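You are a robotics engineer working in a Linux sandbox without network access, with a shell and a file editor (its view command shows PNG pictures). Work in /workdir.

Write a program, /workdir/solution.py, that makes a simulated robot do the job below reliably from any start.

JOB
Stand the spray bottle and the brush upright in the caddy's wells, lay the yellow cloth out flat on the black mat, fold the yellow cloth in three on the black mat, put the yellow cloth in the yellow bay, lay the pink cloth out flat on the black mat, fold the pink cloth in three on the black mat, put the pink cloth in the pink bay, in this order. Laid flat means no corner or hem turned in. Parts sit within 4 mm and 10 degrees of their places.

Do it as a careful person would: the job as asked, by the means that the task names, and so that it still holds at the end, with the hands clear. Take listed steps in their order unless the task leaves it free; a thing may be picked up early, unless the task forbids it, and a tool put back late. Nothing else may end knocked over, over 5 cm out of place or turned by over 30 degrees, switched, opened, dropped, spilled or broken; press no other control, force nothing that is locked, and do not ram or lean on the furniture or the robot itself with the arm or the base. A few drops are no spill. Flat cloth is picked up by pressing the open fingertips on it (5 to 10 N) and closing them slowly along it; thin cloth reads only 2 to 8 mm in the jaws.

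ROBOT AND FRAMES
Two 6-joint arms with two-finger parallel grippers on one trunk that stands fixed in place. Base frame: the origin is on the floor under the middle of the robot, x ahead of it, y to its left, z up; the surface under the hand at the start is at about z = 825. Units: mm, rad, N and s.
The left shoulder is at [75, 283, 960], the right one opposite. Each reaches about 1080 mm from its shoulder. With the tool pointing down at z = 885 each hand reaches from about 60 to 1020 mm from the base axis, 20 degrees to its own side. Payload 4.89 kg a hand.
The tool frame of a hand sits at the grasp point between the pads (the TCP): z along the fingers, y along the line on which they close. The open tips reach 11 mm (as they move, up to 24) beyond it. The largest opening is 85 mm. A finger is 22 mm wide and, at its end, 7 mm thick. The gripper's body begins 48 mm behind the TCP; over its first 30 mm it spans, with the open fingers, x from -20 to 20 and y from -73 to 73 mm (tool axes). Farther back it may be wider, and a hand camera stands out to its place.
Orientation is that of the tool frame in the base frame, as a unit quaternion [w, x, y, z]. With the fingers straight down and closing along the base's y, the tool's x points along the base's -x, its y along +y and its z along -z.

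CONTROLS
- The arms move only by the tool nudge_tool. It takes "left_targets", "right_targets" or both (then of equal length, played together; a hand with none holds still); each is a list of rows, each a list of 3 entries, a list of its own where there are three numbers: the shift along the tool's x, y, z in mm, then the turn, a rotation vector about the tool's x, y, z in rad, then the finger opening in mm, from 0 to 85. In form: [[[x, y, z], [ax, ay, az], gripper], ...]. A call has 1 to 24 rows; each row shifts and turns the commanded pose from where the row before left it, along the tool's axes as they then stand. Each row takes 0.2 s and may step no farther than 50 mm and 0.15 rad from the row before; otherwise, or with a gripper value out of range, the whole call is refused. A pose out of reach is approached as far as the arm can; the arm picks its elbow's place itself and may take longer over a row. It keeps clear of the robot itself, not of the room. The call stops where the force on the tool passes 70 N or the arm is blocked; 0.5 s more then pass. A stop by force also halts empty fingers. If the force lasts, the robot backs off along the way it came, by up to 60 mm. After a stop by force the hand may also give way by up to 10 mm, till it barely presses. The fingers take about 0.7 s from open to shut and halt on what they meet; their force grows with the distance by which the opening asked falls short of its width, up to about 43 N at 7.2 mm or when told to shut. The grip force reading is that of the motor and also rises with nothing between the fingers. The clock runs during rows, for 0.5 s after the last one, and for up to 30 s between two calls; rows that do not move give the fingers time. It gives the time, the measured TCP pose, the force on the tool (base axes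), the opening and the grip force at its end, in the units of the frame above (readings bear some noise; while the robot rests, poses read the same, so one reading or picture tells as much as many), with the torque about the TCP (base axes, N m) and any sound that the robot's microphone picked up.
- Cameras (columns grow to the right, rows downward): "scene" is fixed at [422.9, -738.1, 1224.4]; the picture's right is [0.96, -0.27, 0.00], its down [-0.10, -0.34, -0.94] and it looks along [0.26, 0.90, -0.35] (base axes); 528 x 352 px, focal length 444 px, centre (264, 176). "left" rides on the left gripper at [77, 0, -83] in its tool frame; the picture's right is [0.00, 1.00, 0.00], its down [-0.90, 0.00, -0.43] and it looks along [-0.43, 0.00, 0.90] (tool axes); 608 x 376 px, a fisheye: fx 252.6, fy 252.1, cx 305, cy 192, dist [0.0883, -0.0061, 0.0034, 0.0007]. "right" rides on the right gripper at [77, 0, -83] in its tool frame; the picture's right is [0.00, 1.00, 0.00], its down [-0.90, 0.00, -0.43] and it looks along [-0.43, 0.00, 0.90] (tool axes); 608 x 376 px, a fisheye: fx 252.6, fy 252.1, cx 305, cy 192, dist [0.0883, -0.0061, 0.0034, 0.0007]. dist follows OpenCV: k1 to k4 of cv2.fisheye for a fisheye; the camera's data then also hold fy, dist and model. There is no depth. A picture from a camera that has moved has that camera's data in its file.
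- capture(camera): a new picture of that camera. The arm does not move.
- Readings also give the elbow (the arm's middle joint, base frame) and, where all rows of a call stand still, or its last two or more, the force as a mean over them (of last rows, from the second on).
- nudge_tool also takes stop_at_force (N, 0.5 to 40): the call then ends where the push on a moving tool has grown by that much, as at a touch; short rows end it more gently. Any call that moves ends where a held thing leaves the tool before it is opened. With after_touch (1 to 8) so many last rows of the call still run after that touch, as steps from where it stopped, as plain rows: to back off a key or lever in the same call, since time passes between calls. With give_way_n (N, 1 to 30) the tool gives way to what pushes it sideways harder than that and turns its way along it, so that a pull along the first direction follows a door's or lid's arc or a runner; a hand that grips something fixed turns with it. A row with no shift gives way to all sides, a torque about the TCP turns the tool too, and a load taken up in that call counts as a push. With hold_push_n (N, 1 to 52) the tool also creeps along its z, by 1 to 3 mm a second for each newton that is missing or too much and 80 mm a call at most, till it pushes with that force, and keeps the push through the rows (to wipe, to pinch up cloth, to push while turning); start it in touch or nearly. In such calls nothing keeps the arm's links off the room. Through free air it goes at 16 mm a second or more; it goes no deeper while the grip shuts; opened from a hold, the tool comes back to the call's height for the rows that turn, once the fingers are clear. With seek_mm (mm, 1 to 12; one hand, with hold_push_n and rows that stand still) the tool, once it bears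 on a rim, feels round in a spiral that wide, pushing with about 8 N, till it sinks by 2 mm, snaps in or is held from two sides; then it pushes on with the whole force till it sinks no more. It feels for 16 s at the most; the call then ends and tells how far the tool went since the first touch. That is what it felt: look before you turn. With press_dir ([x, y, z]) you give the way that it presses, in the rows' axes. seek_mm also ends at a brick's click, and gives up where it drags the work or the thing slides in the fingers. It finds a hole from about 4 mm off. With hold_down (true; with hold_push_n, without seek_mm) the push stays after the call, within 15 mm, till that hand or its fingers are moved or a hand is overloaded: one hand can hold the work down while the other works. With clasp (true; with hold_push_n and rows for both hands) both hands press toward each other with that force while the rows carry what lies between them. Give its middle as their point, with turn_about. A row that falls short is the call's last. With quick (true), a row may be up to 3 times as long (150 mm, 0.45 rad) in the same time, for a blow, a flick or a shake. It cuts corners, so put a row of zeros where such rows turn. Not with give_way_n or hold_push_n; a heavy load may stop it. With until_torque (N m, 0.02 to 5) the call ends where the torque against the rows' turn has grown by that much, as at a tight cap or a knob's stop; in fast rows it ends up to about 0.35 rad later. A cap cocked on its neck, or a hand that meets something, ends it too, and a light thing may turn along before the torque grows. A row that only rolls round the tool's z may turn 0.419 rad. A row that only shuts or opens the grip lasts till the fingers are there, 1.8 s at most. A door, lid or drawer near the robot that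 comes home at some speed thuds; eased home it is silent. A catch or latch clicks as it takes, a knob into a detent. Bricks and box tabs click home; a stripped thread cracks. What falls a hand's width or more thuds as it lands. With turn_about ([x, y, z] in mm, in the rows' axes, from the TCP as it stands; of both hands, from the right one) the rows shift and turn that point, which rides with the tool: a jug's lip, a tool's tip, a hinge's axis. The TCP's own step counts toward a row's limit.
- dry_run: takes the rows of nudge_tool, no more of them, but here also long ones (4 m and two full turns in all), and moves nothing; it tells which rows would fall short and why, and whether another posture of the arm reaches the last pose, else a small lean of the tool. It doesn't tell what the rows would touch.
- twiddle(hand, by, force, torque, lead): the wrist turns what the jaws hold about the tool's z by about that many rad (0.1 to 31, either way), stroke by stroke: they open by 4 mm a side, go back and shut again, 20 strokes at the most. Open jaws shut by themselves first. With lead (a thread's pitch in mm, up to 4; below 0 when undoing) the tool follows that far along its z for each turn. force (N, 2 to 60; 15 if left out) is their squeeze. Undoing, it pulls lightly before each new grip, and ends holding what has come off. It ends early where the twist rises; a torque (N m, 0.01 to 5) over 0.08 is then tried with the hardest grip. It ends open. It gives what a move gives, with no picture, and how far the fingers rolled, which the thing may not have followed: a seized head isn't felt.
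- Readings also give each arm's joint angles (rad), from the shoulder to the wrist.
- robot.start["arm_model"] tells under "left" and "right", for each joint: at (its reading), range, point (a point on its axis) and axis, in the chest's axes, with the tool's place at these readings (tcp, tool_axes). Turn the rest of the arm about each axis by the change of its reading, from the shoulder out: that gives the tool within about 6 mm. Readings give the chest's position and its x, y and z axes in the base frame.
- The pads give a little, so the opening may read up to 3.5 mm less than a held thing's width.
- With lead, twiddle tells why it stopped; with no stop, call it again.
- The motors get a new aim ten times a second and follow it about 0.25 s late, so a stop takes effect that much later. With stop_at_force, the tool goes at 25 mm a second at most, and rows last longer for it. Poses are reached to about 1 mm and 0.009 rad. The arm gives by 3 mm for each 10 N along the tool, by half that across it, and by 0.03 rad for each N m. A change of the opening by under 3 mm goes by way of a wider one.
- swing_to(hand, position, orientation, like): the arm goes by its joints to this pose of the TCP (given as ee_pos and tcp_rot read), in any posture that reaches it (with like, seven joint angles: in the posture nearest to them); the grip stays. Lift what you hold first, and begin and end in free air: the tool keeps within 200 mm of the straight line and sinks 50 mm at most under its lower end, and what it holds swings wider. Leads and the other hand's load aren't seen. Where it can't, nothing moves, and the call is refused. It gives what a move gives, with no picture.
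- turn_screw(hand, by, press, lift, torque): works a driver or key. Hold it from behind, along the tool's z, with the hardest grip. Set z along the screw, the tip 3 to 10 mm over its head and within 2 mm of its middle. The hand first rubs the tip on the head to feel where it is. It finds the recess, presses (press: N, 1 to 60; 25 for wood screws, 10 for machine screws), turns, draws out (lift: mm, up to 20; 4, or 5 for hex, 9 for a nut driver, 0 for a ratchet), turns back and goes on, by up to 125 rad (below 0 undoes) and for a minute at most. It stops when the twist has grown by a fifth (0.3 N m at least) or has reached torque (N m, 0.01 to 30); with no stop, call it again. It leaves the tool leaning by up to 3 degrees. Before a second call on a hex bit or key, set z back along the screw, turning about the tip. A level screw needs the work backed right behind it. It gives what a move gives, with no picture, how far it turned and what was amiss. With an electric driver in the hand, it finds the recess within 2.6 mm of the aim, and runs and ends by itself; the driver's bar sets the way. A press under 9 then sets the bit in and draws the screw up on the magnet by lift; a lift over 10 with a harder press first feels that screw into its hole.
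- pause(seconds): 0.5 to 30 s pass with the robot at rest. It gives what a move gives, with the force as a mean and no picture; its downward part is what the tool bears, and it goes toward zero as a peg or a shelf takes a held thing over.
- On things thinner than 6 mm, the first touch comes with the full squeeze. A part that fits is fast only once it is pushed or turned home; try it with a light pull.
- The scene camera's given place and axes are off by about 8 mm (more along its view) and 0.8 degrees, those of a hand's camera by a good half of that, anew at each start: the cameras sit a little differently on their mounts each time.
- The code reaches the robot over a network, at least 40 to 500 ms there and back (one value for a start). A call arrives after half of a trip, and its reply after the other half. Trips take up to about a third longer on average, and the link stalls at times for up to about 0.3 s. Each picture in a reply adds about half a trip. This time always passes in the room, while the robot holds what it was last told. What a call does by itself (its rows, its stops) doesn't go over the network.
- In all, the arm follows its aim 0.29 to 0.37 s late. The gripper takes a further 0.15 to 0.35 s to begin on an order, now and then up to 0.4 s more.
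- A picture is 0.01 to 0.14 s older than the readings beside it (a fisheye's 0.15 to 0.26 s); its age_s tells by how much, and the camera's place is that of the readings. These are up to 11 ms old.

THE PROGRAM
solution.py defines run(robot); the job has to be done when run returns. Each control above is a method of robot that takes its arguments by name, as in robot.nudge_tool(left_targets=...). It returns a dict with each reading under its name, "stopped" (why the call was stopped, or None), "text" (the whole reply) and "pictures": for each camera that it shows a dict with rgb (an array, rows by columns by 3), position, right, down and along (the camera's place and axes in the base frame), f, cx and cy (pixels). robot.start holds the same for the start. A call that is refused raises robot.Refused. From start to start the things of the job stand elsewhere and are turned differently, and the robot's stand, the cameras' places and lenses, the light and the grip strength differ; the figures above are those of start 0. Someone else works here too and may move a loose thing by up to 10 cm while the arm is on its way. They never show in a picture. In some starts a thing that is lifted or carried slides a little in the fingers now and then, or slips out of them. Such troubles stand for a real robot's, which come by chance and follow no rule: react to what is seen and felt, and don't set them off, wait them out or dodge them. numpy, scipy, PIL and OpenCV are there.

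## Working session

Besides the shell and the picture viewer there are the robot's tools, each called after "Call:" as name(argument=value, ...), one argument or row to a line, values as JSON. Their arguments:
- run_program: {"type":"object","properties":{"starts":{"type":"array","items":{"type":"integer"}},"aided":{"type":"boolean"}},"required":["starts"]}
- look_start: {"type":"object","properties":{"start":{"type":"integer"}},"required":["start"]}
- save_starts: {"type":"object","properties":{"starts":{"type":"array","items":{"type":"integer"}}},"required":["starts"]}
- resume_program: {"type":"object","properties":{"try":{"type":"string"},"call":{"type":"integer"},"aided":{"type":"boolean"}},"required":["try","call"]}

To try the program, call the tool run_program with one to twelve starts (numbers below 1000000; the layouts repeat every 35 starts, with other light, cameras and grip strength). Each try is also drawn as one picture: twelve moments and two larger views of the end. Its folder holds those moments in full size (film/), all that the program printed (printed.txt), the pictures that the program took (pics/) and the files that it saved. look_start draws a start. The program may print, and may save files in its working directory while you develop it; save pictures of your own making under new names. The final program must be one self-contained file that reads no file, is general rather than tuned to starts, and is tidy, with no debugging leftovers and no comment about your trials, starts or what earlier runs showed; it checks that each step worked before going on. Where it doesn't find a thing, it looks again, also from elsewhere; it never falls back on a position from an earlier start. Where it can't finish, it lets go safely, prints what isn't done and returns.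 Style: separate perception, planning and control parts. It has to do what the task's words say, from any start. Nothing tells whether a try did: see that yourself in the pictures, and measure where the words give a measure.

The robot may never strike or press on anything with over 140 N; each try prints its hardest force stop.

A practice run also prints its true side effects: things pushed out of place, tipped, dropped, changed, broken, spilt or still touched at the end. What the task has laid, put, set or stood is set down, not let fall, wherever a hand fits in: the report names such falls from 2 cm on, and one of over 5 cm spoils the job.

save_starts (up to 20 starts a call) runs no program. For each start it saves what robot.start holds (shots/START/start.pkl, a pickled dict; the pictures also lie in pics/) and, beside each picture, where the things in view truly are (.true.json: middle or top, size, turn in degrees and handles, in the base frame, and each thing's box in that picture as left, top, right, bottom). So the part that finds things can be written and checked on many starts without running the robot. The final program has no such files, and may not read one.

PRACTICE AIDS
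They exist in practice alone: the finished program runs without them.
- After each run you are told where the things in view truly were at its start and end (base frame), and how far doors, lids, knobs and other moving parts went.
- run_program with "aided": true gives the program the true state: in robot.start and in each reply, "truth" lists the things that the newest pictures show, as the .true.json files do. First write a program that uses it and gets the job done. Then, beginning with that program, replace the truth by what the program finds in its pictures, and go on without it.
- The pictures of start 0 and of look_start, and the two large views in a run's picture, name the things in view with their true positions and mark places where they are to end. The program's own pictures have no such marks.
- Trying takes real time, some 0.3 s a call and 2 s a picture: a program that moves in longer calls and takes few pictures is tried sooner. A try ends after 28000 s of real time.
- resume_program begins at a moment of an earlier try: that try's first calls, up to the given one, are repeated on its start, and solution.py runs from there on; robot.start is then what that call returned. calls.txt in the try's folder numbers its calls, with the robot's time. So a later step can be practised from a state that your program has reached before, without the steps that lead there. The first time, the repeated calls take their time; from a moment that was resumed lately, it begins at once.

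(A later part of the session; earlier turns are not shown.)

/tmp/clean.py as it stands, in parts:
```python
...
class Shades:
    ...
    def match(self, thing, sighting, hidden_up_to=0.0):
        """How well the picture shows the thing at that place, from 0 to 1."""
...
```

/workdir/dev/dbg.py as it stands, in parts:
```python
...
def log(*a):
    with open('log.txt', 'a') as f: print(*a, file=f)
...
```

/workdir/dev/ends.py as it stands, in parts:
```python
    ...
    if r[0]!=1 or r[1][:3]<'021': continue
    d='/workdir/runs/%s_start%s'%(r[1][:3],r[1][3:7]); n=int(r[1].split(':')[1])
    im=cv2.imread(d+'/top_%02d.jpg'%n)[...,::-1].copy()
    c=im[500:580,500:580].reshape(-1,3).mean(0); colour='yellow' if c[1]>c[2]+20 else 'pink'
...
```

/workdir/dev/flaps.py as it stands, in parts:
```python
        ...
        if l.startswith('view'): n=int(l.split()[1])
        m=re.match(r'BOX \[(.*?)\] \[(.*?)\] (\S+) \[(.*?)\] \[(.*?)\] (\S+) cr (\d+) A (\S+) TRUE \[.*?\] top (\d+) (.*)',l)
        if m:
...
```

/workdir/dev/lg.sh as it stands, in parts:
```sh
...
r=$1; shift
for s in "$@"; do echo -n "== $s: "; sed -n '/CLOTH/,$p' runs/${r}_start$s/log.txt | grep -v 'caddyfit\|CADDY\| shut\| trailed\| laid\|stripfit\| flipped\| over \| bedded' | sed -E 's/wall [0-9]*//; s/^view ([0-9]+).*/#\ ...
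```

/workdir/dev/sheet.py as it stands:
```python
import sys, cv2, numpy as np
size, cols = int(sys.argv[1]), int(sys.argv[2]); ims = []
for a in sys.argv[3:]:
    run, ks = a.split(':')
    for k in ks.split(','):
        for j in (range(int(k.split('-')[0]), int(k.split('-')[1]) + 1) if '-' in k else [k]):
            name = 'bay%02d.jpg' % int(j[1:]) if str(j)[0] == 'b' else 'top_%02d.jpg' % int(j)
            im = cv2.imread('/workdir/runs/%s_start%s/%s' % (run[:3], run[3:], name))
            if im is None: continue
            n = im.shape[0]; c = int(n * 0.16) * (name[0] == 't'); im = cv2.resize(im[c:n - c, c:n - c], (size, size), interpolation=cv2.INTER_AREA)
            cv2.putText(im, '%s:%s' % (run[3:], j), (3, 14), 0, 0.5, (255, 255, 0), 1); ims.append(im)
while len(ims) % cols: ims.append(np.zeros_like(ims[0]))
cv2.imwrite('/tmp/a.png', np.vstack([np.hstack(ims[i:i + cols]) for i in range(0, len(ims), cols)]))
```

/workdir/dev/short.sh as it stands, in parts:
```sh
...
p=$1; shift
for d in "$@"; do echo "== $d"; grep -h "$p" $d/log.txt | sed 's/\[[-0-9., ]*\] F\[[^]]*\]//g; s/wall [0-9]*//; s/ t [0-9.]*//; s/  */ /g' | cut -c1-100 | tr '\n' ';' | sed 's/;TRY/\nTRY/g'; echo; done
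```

View /tmp/a.png

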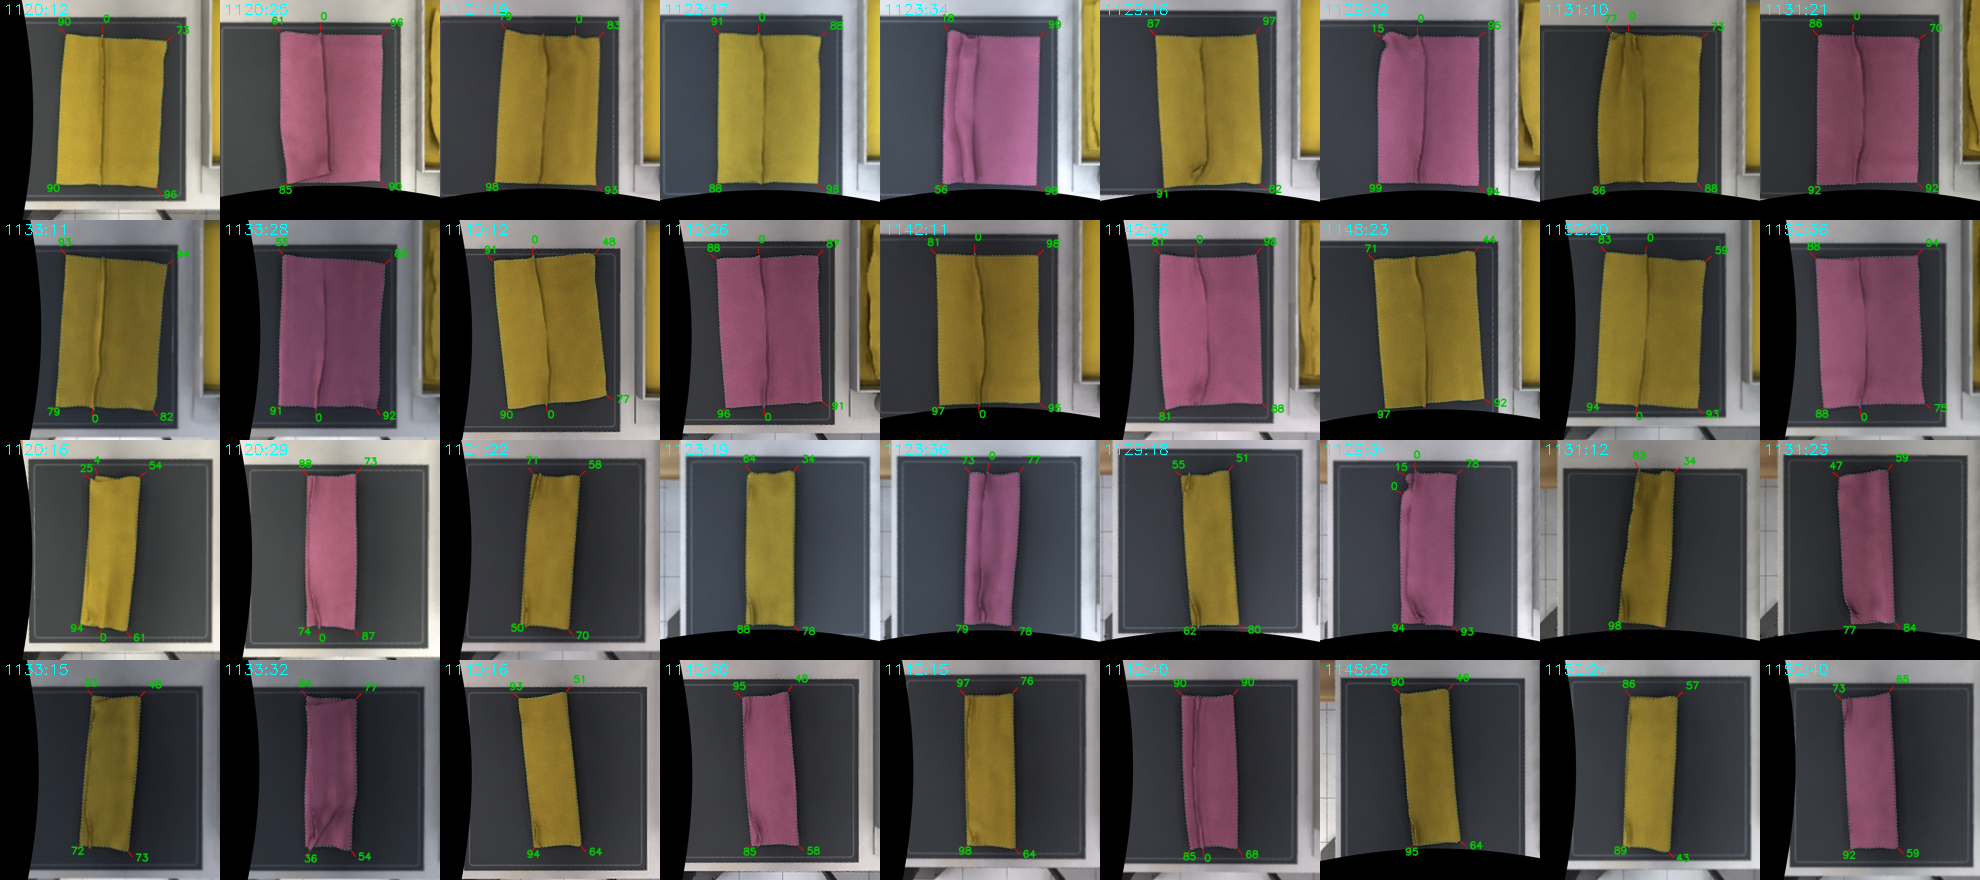

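```bash
cd /workdir; f=runs/019_start1120/solution.py; sed -n '/def turn_over/,/def shift_strip\|def hoist/p' $f | head -50; sed -n '/def _work_jaws/,/def _lift_off\|def let_go/p' $f | head -50; grep -n "HEM_OPENING, \|FIRST_FLAP, \|^PINCH_PUSH\|^COMB_STEP\|STROKE_PUSH =" $f; sed -n '/def fold_in_three/,/if pinches and/p' $f
```

```text
    def turn_over(self, hinge, drag, floor):
        """Carries the held hem over a line through hinge and lets it go on the far side; gives where, by hand."""
        goals = {}
        for hand in HANDS:
            at = self.where(hand)[:2]
            radius = (hinge - at) @ drag
            goals[hand] = [Pose(self.mat.world(at + drag * (radius * (1 - np.cos(t)) - 6 * t / np.pi),
                                               floor + 7 + 0.8 * radius * np.sin(t)))
                           for t in np.linspace(0, np.pi, 9)[1:]]
        self.hands.move(goals, step=15.0)
        say(self.hands, ' flipped', LEFT, RIGHT)
        places = {h: self.where(h)[:2] for h in HANDS}
        self.hands.move({h: [self._at(h, floor + 7, 0.75 * opening * drag)._replace(grip=opening) for opening in (8.0, 16.0, 24.0)]
                         for h in HANDS}, rest=2)
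        self._lift_off(HANDS)
        return places

    def comb(self, places, drag, yaws, floor):
        """Pins the cloth with one fingertip of each hand while the other one strokes its hem out."""
        lean = -step_tilt(-COMB_STEP, 0.0) * self.mat.along(drag)[:2]
        self.travel({h: Pose(self.mat.world(at, 40.0), yaws[h], 0.0, lean) for h, at in places.items()})
        self.hands.move({h: self._at(h, floor + 2.0) for h in places}, step=20.0)
        self._work_jaws(np.r_[np.linspace(0, 50, 9)[1:], 50, 50], {h: drag / 2 for h in places}, STROKE_PUSH, -COMB_STEP)
        self._lift_off(list(places))

    def shift_strip(self, start, end):
    def _work_jaws(self, openings, shifts, push, step_up=0.0):
        """Goes through openings while pressing down. Each hand shifts by so much per mm of opening,
        and tilts so that the finger which stands still is step_up higher than the other."""
        paths = {}
        for hand, shift in shifts.items():
            start = self.hands.aim[hand]
            paths[hand] = [start] * 3
            for k, opening in enumerate(openings):
                creep = 0.03 * (k % 2) * U          # rows that move keep to their time
                offset = self.mat.along(shift * (opening - start.grip) + creep)
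                sink = tip_rise(opening) - tip_rise(start.grip)
                tilt = (step_tilt(step_up, start.grip) - step_tilt(step_up, opening)) * self.mat.along(unit(shift))[:2]
                paths[hand].append(Pose(start.p + offset - sink * UP, start.yaw, opening, start.lean + tilt))
        self.hands.press(paths, push)

    def pinch(self, pinches, thickness=0.0):
        """Presses open fingertips on the cloth and draws the outer one in. True if all hold it.

        With a thickness, the inner finger stands on so much cloth and the outer one beside it.
        """
        pinches = {h: p._replace(lean=p.lean + step_tilt(thickness, p.opening) * self.mat.along(p.inward)[:2])
                   for h, p in pinches.items()}
        self.travel({h: self.planner.pose(p, 40.0) for h, p in pinches.items()})
        self.hands.move({h: self.planner.pose(p, thickness + 4.0) for h, p in pinches.items()}, step=20.0)
        opening = max(p.opening for p in pinches.values())
        self._work_jaws(np.r_[np.linspace(opening, 0, 9)[1:], 0, 0, 0],
                        {h: -p.inward / 2 for h, p in pinches.items()}, PINCH_PUSH, thickness)
        say(self.hands, ' shut', *pinches)
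        self.held.update(pinches)
        self.hands.move({h: self._at(h, thickness + 14.0)._replace(lean=p.lean) for h, p in pinches.items()}, step=10.0)
        say(self.hands, ' pinched', *pinches)
        return self.holding()

    def _lift_off(self, hands):
1334:PINCH_PUSH, STROKE_PUSH = 8.0, 3.0
1806:HEM_OPENING, HEM_INSET, HEM_MARGIN = 32.0, 16.0, 18.0
1807:FIRST_FLAP, STRIP_WIDTH = 78.0, 84.0
    def fold_in_three(self, box):
        """Folds both sides of the flat cloth over its middle; gives the strip's box, None if a fold went wrong."""
        work = self.work
        for side, floor, width in ((-1, 2.0, CLOTH_SIDE - FIRST_FLAP), (1, 4.0, STRIP_WIDTH)):
            across = -side * box.axes[0]
            rims = {h: Corner(box.hem_point(0, side, SIDE[h] * (box.size[1] / 2 - HEM_MARGIN)), across, 1.0) for h in HANDS}
            pinches = self.planner.pair(rims, HEM_INSET, HEM_OPENING)
            if pinches and not work.pinch(pinches):
```

```bash
cd /workdir; python3 dev/sheet.py 480 4 0191123:34 0191129:32,16 0191131:10 0191123:36 0191129:34 0191131:23 0191133:32; for s in 1123 1129 1131; do grep -h "shut\|pinched\|flipped\|PLAIN" runs/019_start$s/log.txt | sed 's/TRUE.*//; s/wall.*//' | grep -B3 PLAIN | tr '\n' ';' | sed 's/;--;/\n/g; s/  */ /g'; echo; done
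```

```text
 shut t 405.7 l w2.4 r w8.4 ; pinched t 406.9 l w2.4 r w8.4 ; flipped t 410.8 l w2.4 r w8.4 ;PLAIN [30.9 -2.9] [169. 247.] -0.8 3.1 False ; shut t 440.8 l w2.5 r w2.5 ; pinched t 442.0 l w2.5 r w2.5 ; flipped t 446.1 l w2.5 r w2.5 ;PLAIN [-13. -0.5] [ 80. 254.] -0.4 3.1 True 
 shut t 739.5 l w2.6 r w2.5 ; pinched t 740.8 l w2.6 r w2.5 ; flipped t 744.4 l w2.6 r w2.5 ;PLAIN [42.6 -3.5] [157. 248.] -1.7 7.2 False ; shut t 774.6 l w2.5 r w2.2 ; pinched t 775.8 l w2.5 r w2.2 ; flipped t 778.3 l w2.5 r w2.2 ;PLAIN [ 3.7 -0.5] [ 85. 253.] -2.6 4.8 True ;
 shut t 338.5 l w2.2 r w2.5 ; pinched t 339.9 l w2.2 r w2.5 ; flipped t 343.6 l w2.2 r w2.5 ;PLAIN [ 42.1 -13.5] [168. 248.] 2.5 5.0 False ; shut t 375.5 l w2.4 r w2.9 ; pinched t 376.8 l w2.4 r w2.9 ; flipped t 380.8 l w2.4 r w2.9 ;PLAIN [ -1.3 -14. ] [ 80. 254.] 3.7 3.3 True 
 shut t 659.0 l w2.1 r w2.4 ; pinched t 660.4 l w2.1 r w2.4 ; flipped t 663.7 l w2.1 r w2.4 ;PLAIN [43.5 3.9] [167. 246.] -0.7 11.8 False ; shut t 695.9 l w2.7 r w2.4 ; pinched t 697.2 l w2.7 r w2.4 ; flipped t 700.6 l w2.7 r w2.4 ;PLAIN [2.9 7.4] [ 90. 253.] -1.0 12.4 False ;
 shut t 250.6 l w2.2 r w2.4 ; pinched t 251.8 l w2.2 r w2.4 ; flipped t 255.5 l w2.2 r w2.4 ;PLAIN [33.3 15. ] [167. 246.] -1.4 13.1 False ; shut t 285.9 l w2.6 r w2.4 ; pinched t 287.1 l w2.6 r w2.9 ; flipped t 291.0 l w2.6 r w2.9 ;PLAIN [-9.9 19.8] [ 78. 253.] -5.3 7.7 True 
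 shut t 514.2 l w2.5 r w2.2 ; pinched t 515.4 l w2.5 r w2.2 ; flipped t 519.1 l w2.5 r w2.2 ;PLAIN [35.4 -5.6] [169. 248.] -0.3 5.3 False ; shut t 550.1 l w2.4 r w2.3 ; pinched t 551.3 l w2.4 r w2.3 ; flipped t 555.4 l w2.4 r w2.3 ;PLAIN [-14.3 -1.8] [ 85. 252.] 3.3 9.5 True ;
```

View /tmp/a.png

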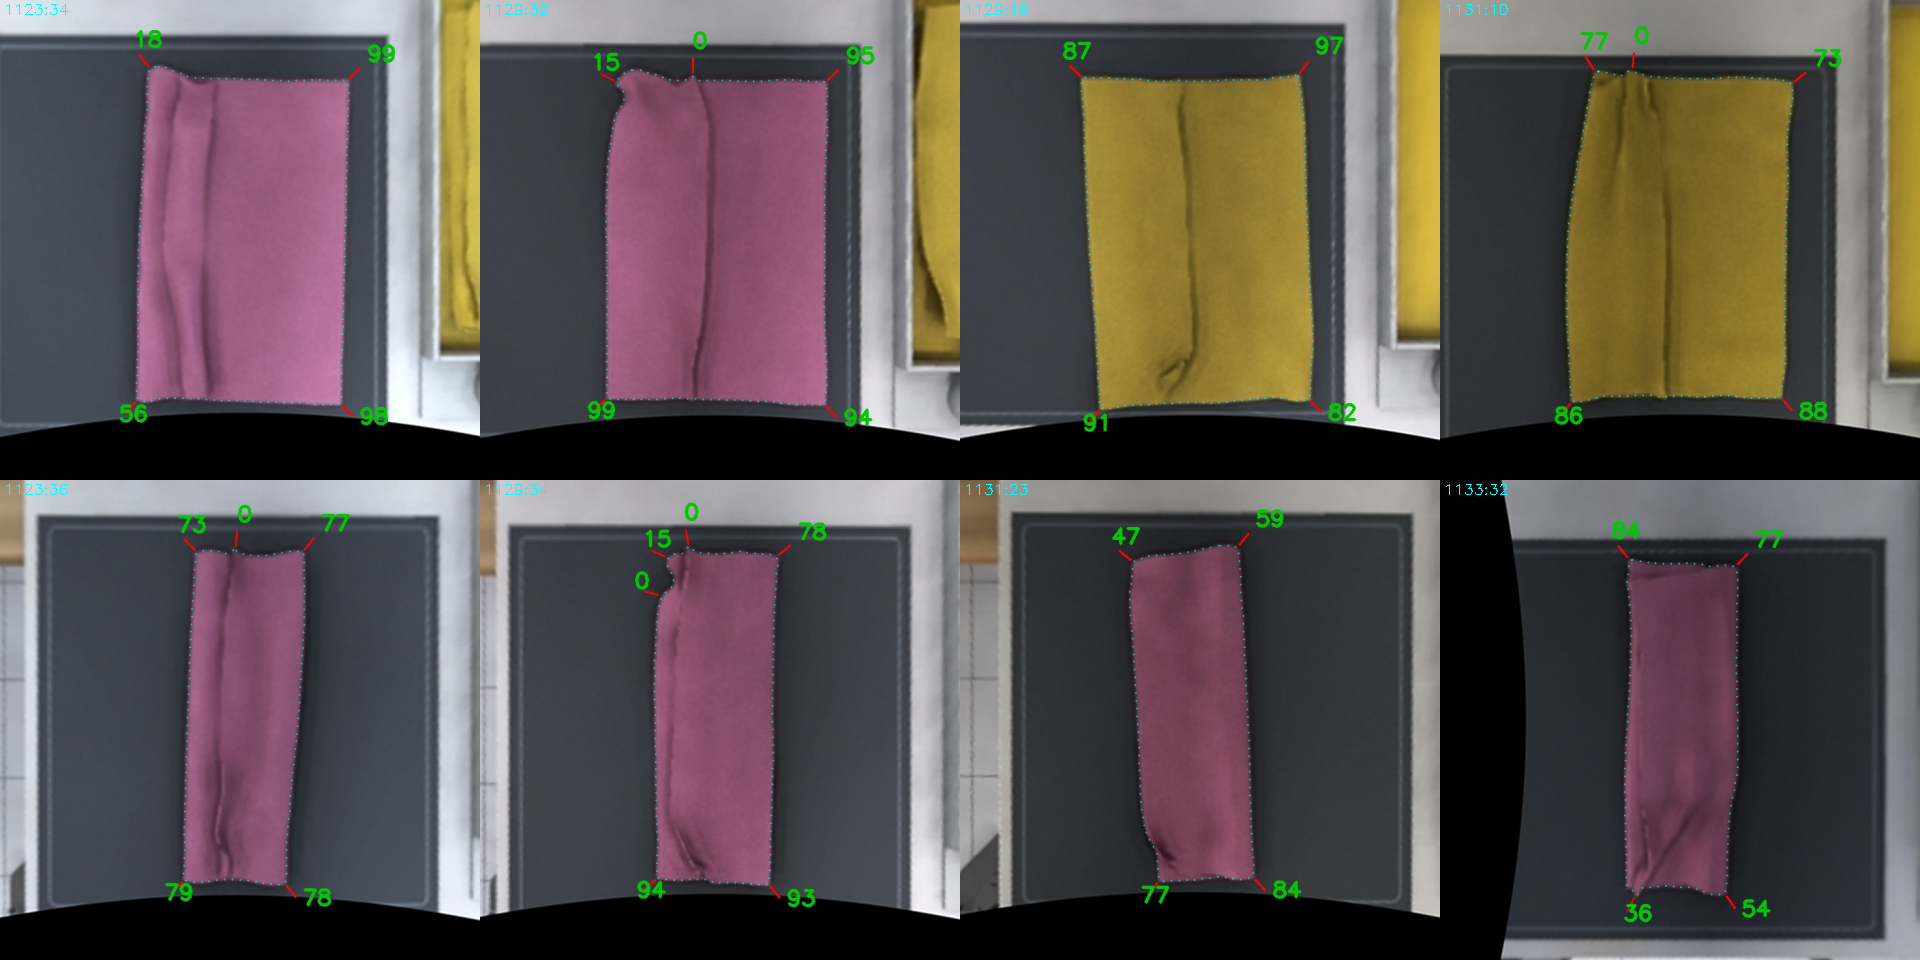

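```bash
cd /workdir; d=runs/025_start1226; ls $d/bay*.jpg | tail -8; grep -n "NUDGE\|FETCH\|INBAY\| shut\|pinched\|bedded" $d/log.txt | tail -14 | cut -c1-100; awk '$1>545 && $1<625' $d/follow.txt | cut -c1-140; ls $d/pics | grep png | tail -14 | tr '\n' ' '; python3 dev/sheet.py 400 5 0251226:b5-b9 2>/dev/null; python3 - <<'E'
import cv2,glob,numpy as np
d='/workdir/runs/025_start1226/'
a=[cv2.resize(cv2.imread(f),(400,400)) for f in sorted(glob.glob(d+'bay*.jpg'))[-7:-2]]
p=sorted(glob.glob(d+'pics/*.png'))[-16:]
b=[cv2.resize(cv2.imread(f),(500,309)) for f in p[:12]]
for im,f in zip(b,p): cv2.putText(im,f.split('/')[-1],(3,14),0,0.5,(0,0,255),1)
cv2.imwrite('/tmp/a.png',np.vstack([np.hstack(a)]+[np.hstack(b[i:i+4]) for i in (0,4,8)]))
E
```

```text
runs/025_start1226/bay02.jpg
runs/025_start1226/bay03.jpg
runs/025_start1226/bay04.jpg
runs/025_start1226/bay05.jpg
runs/025_start1226/bay06.jpg
runs/025_start1226/bay07.jpg
runs/025_start1226/bay08.jpg
runs/025_start1226/bay09.jpg
132: pinched t 504.3 l w2.9 r w2.5 wall 1431
139: shut t 535.0 l w6.4 r w6.1 wall 1525
140: pinched t 537.1 l w4.6 r w4.5 wall 1536
144: bedded t 549.1 l w4.0 r w4.5 wall 1596
148:INBAY (array([16.5, -2.7]), np.float64(1.0)) True 
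149:NUDGE
153:INBAY (array([8. , 0.5]), np.float64(0.0)) True 
154:NUDGE
158:INBAY None False 
161:FETCH [401.  86.]
162: shut t 588.3 r w11.9 wall 1729
163: pinched t 589.5 r w9.6 wall 1737
167: shut t 623.5 l w0.0 wall 1921
168: pinched t 625.4 l w0.0 wall 1926
549.1 left err [ 0.5 -0.3 -0.8] askew 0.005 laststep 6 F [-0.2  0.4  0.5] {'stop_at_force': 10.0} False
549.1 right err [ 1.6 -0.8 -1. ] askew 0.008 laststep 6 F [ 0.9 -0.4  1.6] {'stop_at_force': 10.0} False
550.8 left err [ 0.3 -0.3 -0.9] askew 0.002 laststep -1 F [ 0.   0.6 -0.2] {} False
550.8 right err [-0.1  0.  -0.1] askew 0.008 laststep -1 F [ 0.8  0.1 -0.2] {} False
552.5 left err [ 0.1  0.4 -1.3] askew 0.005 laststep 7 F [ 0.5  0.8 -0.1] {} False
552.5 right err [-0.7  0.2  0.4] askew 0.008 laststep 8 F [-0.3  0.6 -0.7] {} False
553.7 left err [ 0.3  0.3 -0.4] askew 0.002 laststep 22 F [ 0.1  0.5 -0.2] {} False
553.7 right err [0.3 1.3 0.9] askew 0.008 laststep 22 F [0.1 1.4 0.2] {} False
557.6 right err [-1.  -0.9 -0.4] askew 0.006 laststep 0 F [-0.5  0.6  0. ] {} False
557.6 left err [ 0.9  0.8 -0.6] askew 0.004 laststep 0 F [ 0.6 -0.1  0.6] {} False
559.9 right err [-0.3 -0.9 -1.1] askew 0.007 laststep 36 F [-0.7  1.1  0.4] {} False
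561.4 right err [-1.4 -0.4  0. ] askew 0.007 laststep 17 F [0.1 0.4 0.8] {} False
564.9 right err [-1.3 -0.2 -3. ] askew 0.009 laststep 3 F [ 0.3 -1.5  3.1] {'hold_push_n': 3.0, 'press_dir': [0.0, 0.0, 1.0]} False
566.1 right err [-1.3 -0.4  0.2] askew 0.009 laststep 22 F [-0.4  0.6  0.6] {} False
568.6 right err [-1.8 -1.1 -0.2] askew 0.003 laststep 0 F [ 0.3  0.2 -0.2] {} False
568.6 left err [ 0.5  1.2 -1.3] askew 0.004 laststep 0 F [0.3 0.5 0.3] {} False
571.0 right err [ 0.5  1.8 -1.8] askew 0.004 laststep 37 F [0.1 0.2 0.2] {} False
572.5 right err [ 0.7 -0.4  1.3] askew 0.004 laststep 17 F [-0.9 -0.3 -0.1] {} False
575.5 right err [ 0.9 -0.8 -3.8] askew 0.006 laststep 2 F [ 1.  -1.8  3.2] {'hold_push_n': 3.0, 'press_dir': [0.0, 0.0, 1.0]} False
576.8 right err [-1.7  1.5 -2.2] askew 0.004 laststep 22 F [ 1.5 -0.1  0.1] {} False
579.3 right err [-0.   0.5  1. ] askew 0.003 laststep 0 F [ 0.3  0.6 -0.5] {} False
579.3 left err [-0.3  0.5  0.2] askew 0.004 laststep 0 F [0.6 0.1 0.4] {} False
580.8 right err [-0.5  1.   1.1] askew 0.003 laststep -1 F [ 0.3 -0.4 -0.6] {} False
580.8 left err [-0.4  0.5  0.2] askew 0.004 laststep -1 F [-0.3  0.1 -0.4] {} False
583.3 right err [ 2.9 -1.1 -1.2] askew 0.002 laststep 39 F [ 0.6  0.9 -0.2] {} False
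584.6 right err [-0.3  0.3  2.5] askew 0.002 laststep 14 F [-0.1  1.3  2.3] {} False
588.3 right err [-2.2 -0.9 -3. ] askew 0.006 laststep 0 F [-6.8 -0.3  9.3] {'hold_push_n': 8.0, 'press_dir': [0.0, 0.0, 1.0]} False
589.5 right err [ 2.4  0.4 -1.2] askew 0.005 laststep 7 F [-1.7  1.2  0.3] {} False
590.6 left err [-0.3  0.5  0.1] askew 0.004 laststep -1 F [ 0.2 -1.  -0.8] {} False
596.3 right err [-0.4  1.4 -1.9] askew 0.010 laststep 29 F [-0.1  0.   0.4] {} False
597.6 right err [-0.9 -0.6  0.2] askew 0.008 laststep 29 F [-0.1  0.6 -0.9] {} False
601.2 right err [ 2.2 -0.7  1.1] askew 0.005 laststep 29 F [-0.5  0.4  0.2] {} False
602.3 right err [ 0.3 -0.3  1.6] askew 0.006 laststep -1 F [0.6 0.3 3.1] {} False
603.7 right err [-0.5  0.2 -1.6] askew 0.006 laststep -1 F [ 10.6   9.1 -28.2] {} False
605.1 right err [-0.8 -0.8 -0.5] askew 0.006 laststep 22 F [ 1.2 -0.3 -0.5] {} False
607.4 right err [-0.7 -1.7 -1.3] askew 0.006 laststep 0 F [0.2 0.3 0.2] {} False
607.4 left err [-0.1  0.2  0. ] askew 0.004 laststep 0 F [-0.6  0.8 -1.2] {} False
610.1 right err [-2.4  1.7 -1.1] askew 0.006 laststep 0 F [-0.2  0.2  0.6] {} False
610.1 left err [0.  0.2 0. ] askew 0.004 laststep 0 F [ 0.3 -0.1  0.8] {} False
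613.7 right err [ 0.3  0.9 -0.3] askew 0.006 laststep 0 F [-0.4  1.  -0.6] {} False
618.6 left err [-0.5 -0.1  1.4] askew 0.008 laststep 33 F [0.3 0.  0.1] {} False
619.8 left err [ 1.1 -0.3 -0.4] askew 0.007 laststep 19 F [0.1 0.3 0.5] {} False
623.5 left err [  0.9  -0.4 -36. ] askew 0.008 laststep 0 F [ 0.2 -0.1  0.5] {'hold_push_n': 8.0, 'press_dir': [0.1736481776669303, 2.428666
277_right.png 285_right.png 291_right.png 297_right.png 299_right.png 313_right.png 315_right.png 323_left.png 325_right.png 327_right.png 330_right.png 332_right.png 336_right.png 338_right.png 
```

View /tmp/a.png

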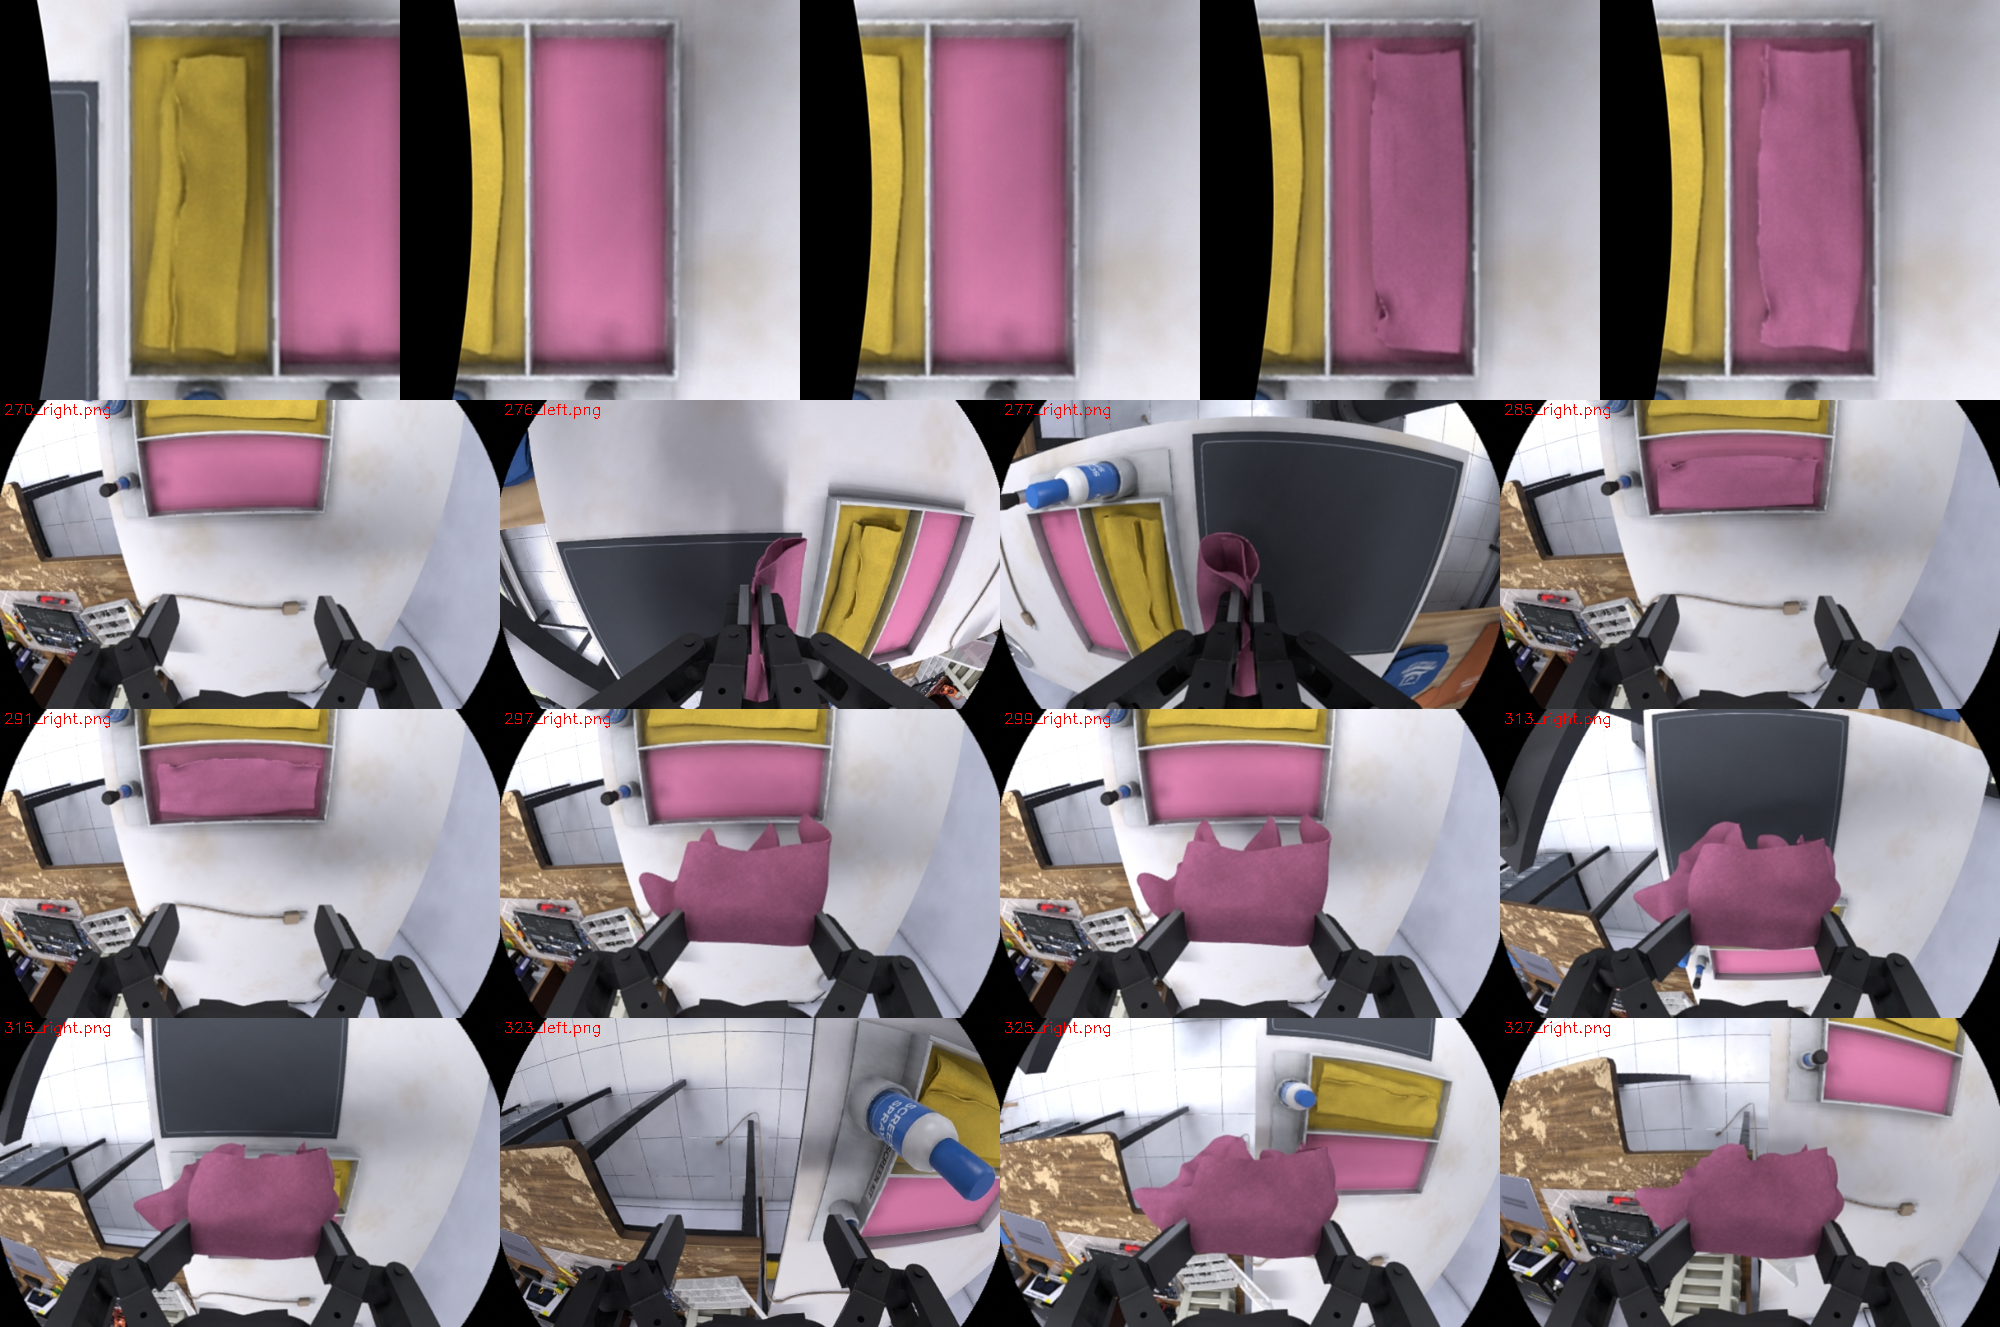

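```bash
cd /workdir; for d in runs/0{19,20,21,22,23,24,25}_*; do grep -h "INBAY\|NUDGE\|SHORT stopped.*force\|^DONE\|^PASS" $d/log.txt | sed -E 's/array|np.float64//g; s/TRUE.*//; s/[(),]//g; s/ +/ /g; s/INBAY //; s/ True//; s/DONE.*/|/; s/PASS.*/P/; s/.*SHORT.*/STOP/' | tr '\n' ' ' | sed 's/P .*//' | tr '|' '\n' | grep NUDGE | sed "s/^/${d:5:3}${d:14} /"; done | sed 's/NUDGE/>/g' | cut -c1-130
```

```text
0191120  None  [ 2.9 -6.6] [ 81. 247.] 0.1  > Stripcentre=[ 5.38 -2.23] size=None angle=0.0016937188660043996 [ 0.9 -4.2] [ 86. 24
0191120  None  [ 8. -4.8] [ 77. 247.] -0.5  > Stripcentre=[ 8.13 -8.9 ] size=None angle=-0.008410876096277643 [ 5.8 -3.2] [ 83. 24
0191121  None  [-1.1 -1.9] [ 83. 251.] -0.2  > Stripcentre=[-1.24 -2.21] size=None angle=-0.0026469248686407016 [-2. -1.4] [ 85. 2
0191123  [ 2.6 -1.6] [ 98. 265.] -0.7  [ 3.8 -1.6] [ 78. 249.] 2.6  > Stripcentre=[ 0.98 -3.53] size=None angle=0.0460460717607819
0191123  None  [5.5 3. ] [ 78. 251.] 0.5  > Stripcentre=[6.97 1.08] size=None angle=0.008268624376723968 [9. 2.3] [ 68. 251.] 0.6 
0191129  [ 0.8 -0.2] [101. 270.] -0.2  [ 9.4 -5.3] [ 81. 252.] 0.7  > Stripcentre=[ 6.41 -3.2 ] size=None angle=0.0119768102561493
0191131  None  [-1.5 -2.5] [ 77. 253.] 0.7  > Stripcentre=[ 0.72 -3.81] size=None angle=0.01296968080538198 [-3.3 -2.8] [ 77. 252.
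0191133  [-2.2 -0.2] [ 95. 271.] -0.1  [-0.8 0.9] [ 79. 247.] -1.2  > Stripcentre=[-2.85 1.63] size=None angle=-0.0204938762929575
0191140  [0.7 2. ] [ 91. 269.] 0.2  [ 3.2 -1.6] [ 77. 254.] -0.7  > Stripcentre=[ 4.15 -3.13] size=None angle=-0.01134871262541683
0191140  None  [2.9 2.5] [ 79. 251.] 1.3  > Stripcentre=[4.18 0.47] size=None angle=0.022551631579537167 [1.3 1.6] [ 80. 250.] 0.3
0191142  None  [1.3 0.2] [ 81. 253.] -0.5  > Stripcentre=[-2.81 -0.47] size=None angle=-0.008101583574305045 [2.6 0.1] [ 79. 250.]
0191148  None  [6.2 1.1] [ 87. 254.] -0.8  > Stripcentre=[ 5.11 -1.73] size=None angle=-0.014494390700864373 [4.1 1.8] [ 88. 252.]
0191152  [-1.6 -2.6] [ 88. 264.] -0.6  [ 7.3 -1.8] [ 83. 252.] -0.2  > Stripcentre=[ 7.93 -1.02] size=None angle=-0.00308074495711
0191152  None  [1.5 1. ] [ 99. 254.] -3.2  > Stripcentre=[13.33 1.18] size=None angle=-0.05531271046212439 [-0.8 -0.6] [ 86. 251.]
0201156 [5.5 0.8] -2.0 0  [-6.5 -7.5] 4.0 0  > [-0.8 -3.5] 3.0 0  > [-2. -2.5] 0.0 0  > 
0201157 [0.2 3. ] -4.0 0  [-3. -0.3] -4.0 0  > [-0.9 1.1] -5.0 0  > [-2.1 -3.5] -1.0 0  > 
0201158 [9.5 2.5] 0.0 0  [2. 0.4] -3.0 0  [-6.8 3.9] -3.0 0  > [-1.5 2. ] -1.0 0  
0201162 [ 0.7 -7. ] 2.0 0  [ -4.5 -12. ] 0.0 0  > [-3.5 -6. ] 0.0 0  > [-6.1 -4.4] -1.0 0  > 
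0201163 [1.5 0.5] 0.0 0  [-0.1 -2. ] -2.0 0  [-8.1 6.9] -3.0 0  > [-1. 0.5] 0.0 0  
0201164 [12.6 -0.9] 5.0 0  [-2.9 6.1] -1.0 0  > [0. 0.5] -2.0 0  
0211167 [-7.5 1.4] 1.0 0  > [6. 1.1] 1.0 0  > [ 0. -0.5] 1.0 0  
0211167  [-4.6 1.8] 3.0 0  > [ 0.1 -2. ] 2.0 0  
0211168  [3.5 0.7] 3.0 0  > [-2.5 -0.5] 0.0 0  
0211169  [-2.1 3.5] 1.0 0  > [ 0.1 -2.5] 2.0 0  
0211170 [ 1.5 -7. ] 0.0 0  > [-0.5 -0.5] -1.0 0  
0211171  [6.4 1.7] 2.0 0  > [-0.5 -0. ] 2.0 0  
0211172 [ 9.5 -4.5] 0.0 0  > [-6. -0.8] -2.0 0  > [-10.9 -1.9] 2.0 0  > 
0211173 [ 5.6 -2.3] 2.0 0  > [-0.5 1. ] 0.0 0  
0211173  [11.9 -7.1] -5.0 0  > None 0  
0211174 [ 0.4 -4. ] -1.0 0  > [-0.9 2. ] -2.0 0  
0211175 [-3. -2.6] 1.0 0  > [-2. -3.] 0.0 0  > [-0.5 0.5] 0.0 0  
0211175  [5.1 1.2] -3.0 0  > [ 2.5 -0.4] 3.0 0  
0211176 [-1.5 -4. ] 0.0 0  > [-0.5 0. ] -2.0 0  
0211177 [-2. -5.] 0.0 0  > [ 0.5 -0.5] -1.0 0  
0211177  [ 9.5 -3. ] 0.0 0  > [-1. -2.] 1.0 0  
0211178 [ 5.2 -4.2] 3.0 0  > [-0.5 2. ] 1.0 0  
0211178  [2.9 2.1] 2.0 0  > [ 3.1 -1.4] 2.0 0  > [0.5 0. ] 1.0 0  
0221179  [4. 1.9] -1.0  > [-1.5 0.1] -2.0  
0221180 [ 6.1 -2.8] 2.0  > [ 0.5 -0. ] -2.0  
0221180  [ 3.3 -4.6] -2.0  > [ 1. -0.6] -3.0  
0221181 [2.9 2.6] 2.0  > [3. 0.1] 2.0  > [2.5 1.1] 2.0  
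0221182 [5.5 0.2] -3.0  > [1. 0.] 0.0  
0221182  [ 4.2 -7.7] -2.0  > [ 0.5 -0.5] -4.0  
0221184 [ 1.5 -3.5] 0.0  > [ 1.7 -1.9] 5.0  > [1.5 0.4] -2.0  
0221184  [ 1.1 -5.5] 1.0  > [ 1. -0.5] -1.0  
0221185 [-7.2 -4. ] 4.0  > [-2.6 -4.7] 5.0  > [-1.5 -1. ] 1.0  
0221185  [-3.5 -2. ] 0.0  > [ 2.5 -0.1] -2.0  
0221186 [-3.5 -6. ] 0.0  > [-6.6 -1.5] -4.0  > [-6.1 -1.6] -4.0  > STO
0221187 [ 0.5 -4. ] 0.0  > [0.5 1. ] -1.0  
0221187  [-0.5 -4. ] 0.0  > [3. 1.4] -1.0  > [-0. -1.] -1.0  
0221188 [ 0.6 -5. ] 1.0  > [-8. -0.6] 1.0  > STO
0221189 [12. -1.3] 1.0 False  > [ 9. -0.5] 0.0 False  > [ 8.5 -1. ] 0.0 False  > [ 8. -0.6] -1.0 False  
0221190  [-7.1 0.5] 4.0  > [ 0.6 -1.5] 2.0  
0231193 [-5.9 -1.3] 3.0  > [0.1 2.5] -2.0  
0231193  [-6. -2.1] 1.0  > [-3.5 -2. ] 0.0  
0231194  [10. 12.1] -9.0 False  > [ 4.4 -4.6] -1.0 False  > [ 2.2 -8.1] -2.0 False  
0231195 [-0.5 -7. ] 0.0  > [ 0.5 -0. ] -1.0  
0231195  [4. 0.1] 2.0  > [1. 0.5] 0.0  
0231196 [-3.4 2.2] -4.0  > [ 3.5 -0.5] 0.0  
0231196  [ 8.9 -1.8] -2.0  > [ 3. -0.7] -3.0  
0231198 [ 7.9 -2.6] 7.0  > [17.6 0.3] 6.0  > [13.3 2.7] 5.0  
0231199 [ 3.2 -3.7] -4.0  > [ 1.9 -1.7] -5.0  
0231200 [ 2.9 -3.1] -1.0  > [-1.5 -0.9] -2.0  
0231200  [8. 4.8] -5.0  > [17.9 5.8] -4.0  > [14.4 1.8] 3.0  
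0231201 [1.7 6.9] -6.0  > [0.5 0.5] -4.0  
0231202  [15.5 -2. ] 0.0  > [ 1.5 -1. ] -1.0  
0241203 [17.8 4.3] -4.0  > [ 1.9 -2.6] -2.0  
0241204 [ 3.8 -6.9] -6.0 False  > [ 9. -1.3] 1.0 False  > [ 7.5 -0.4] 1.0 False  [2.5 5. ] 0.0  > [1.5 2. ] 0.0  
0241206 [-2.9 -4.6] 1.0  > [-0.5 -0.5] 1.0  
0241207 [6. 2.1] 1.0 False  > [-17.7 1.8] 4.0 False  > [-11.5 3.7] 12.0 False  [-1.3 4.9] 4.0  > [-7.1 4.4] 1.0  > [-5.5 2.4] 1.0 
0241208  [13. -0.] 2.0 False  > [ 8.5 -0.6] 3.0 False  > [ 7.5 -0.1] 3.0 False  [-6.2 -4.9] 4.0  > [-3.5 -1. ] 0.0  
0241210 [ 0.5 -8.5] 0.0  > [ 1.5 -2. ] -1.0  
0241210  [ 0.7 -5.5] -3.0  > [-1.6 -1.4] -5.0  
0241213 [12.7 3.3] 8.0  > [ 4.8 -2.4] 7.0  > [-0.6 2. ] 4.0  
0241213  [8.5 4. ] 0.0  > [1. 1.] -1.0  
0241214 [0.5 4.1] 7.0  > [-3.5 -9.3] -3.0  > [-6. -9.2] -3.0  
0251215 [-6.5 -6.5] 0.0  > [-5.5 -3.5] 0.0  > [-4.5 -2.1] 1.0  
0251217  [ 1.1 -4.5] 1.0  > [ 0. -1.] 1.0  
0251218 [ 2.8 -5.1] -2.0  > [ 3.4 -2.1] -2.0  
0251218  [5.5 0.9] 4.0  > [2. 0.] 1.0  
0251219 [18.5 1. ] 3.0  > [-17. 1.7] 1.0  > [-0.2 3.5] 12.0  
0251220 [-11.2 -9.3] -1.0  > [-8.6 -2.9] -1.0  > [-1.5 0. ] 0.0  
0251221 [ 4.1 -5.9] 1.0  > [ 1.4 -4. ] -2.0  
0251221  [5.5 0.1] 1.0  > [4.5 2.6] 1.0  
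0251222 [ 8. -8.5] 0.0  > [ 3.3 -2.4] -6.0  
0251223  [-13. -8.] 0.0  > [-7.8 -4.9] 3.0  > [ 7. -4.] -8.0  
0251225 [5. 0.3] -2.0  > [-0.5 -0.5] 0.0  
0251225  [ 3.7 -3.3] 3.0  > [-2. 0.] 0.0  
0251226  [16.5 -2.7] 1.0  > [8. 0.5] 0.0  > None False  
```

```bash
cd /workdir; cat > dev/zoom.py <<'E'
import sys,re,cv2,numpy as np
# zoom.py run+start:n,n  -> the bluntest corner of each BOX, enlarged
ims=[]
for a in sys.argv[1:]:
    r,ks=a.split(':'); d='/workdir/runs/%s_start%s'%(r[:3],r[3:]); B={}
    for l in open(d+'/log.txt'):
        if l.startswith('view'): n=int(l.split()[1])
        m=re.match(r'BOX \[(.*?)\] \[(.*?)\] (\S+) \[(.*?)\] \[(.*?)\]',l)
        if m: B[n]=m
    for n in map(int,ks.split(',')):
        m=B[n]; c=np.array(m[1].split(),float); s=np.array(m[2].split(),float); t=np.radians(float(m[3])); tr=eval('['+m[5]+']')
        sg=np.array(((-1,-1),(1,-1),(1,1),(-1,1)))[np.argmin(tr)]; ax=np.array([[np.cos(t),np.sin(t)],[-np.sin(t),np.cos(t)]])
        im=cv2.imread(d+'/top_%02d.jpg'%n)
        # the picture is centred on an unknown place near zero: find the cloth's middle
        hsv=cv2.cvtColor(im,cv2.COLOR_BGR2HSV); mk=((hsv[...,1]>70)&(hsv[...,2]>60)).astype(np.uint8); k,lab=cv2.connectedComponents(cv2.erode(mk,np.ones((9,9))))
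        ys,xs=np.nonzero(lab==lab[540,540]); p=(sg*(s/2-15))@ax; x,y=int(xs.mean()+2*p[0]),int(ys.mean()-2*p[1])
        z=cv2.resize(im[y-70:y+70,x-70:x+70],(280,280),interpolation=cv2.INTER_CUBIC); z=cv2.convertScaleAbs(z,alpha=1.35)
        cv2.putText(z,'%s:%d'%(r[3:],n),(3,14),0,0.5,(255,255,0),1); ims.append(z)
while len(ims)%7: ims.append(ims[0]*0)
cv2.imwrite('/tmp/a.png',np.vstack([np.hstack(ims[i:i+7]) for i in range(0,len(ims),7)]))
E
python3 dev/zoom.py 0251215:28,31,32,34,35,53,55,59,60,63,65,67,68,70 0251218:33,37,38,40,50,51,53,54,60,62,63,64,65,66
```

```text
(no output)
```

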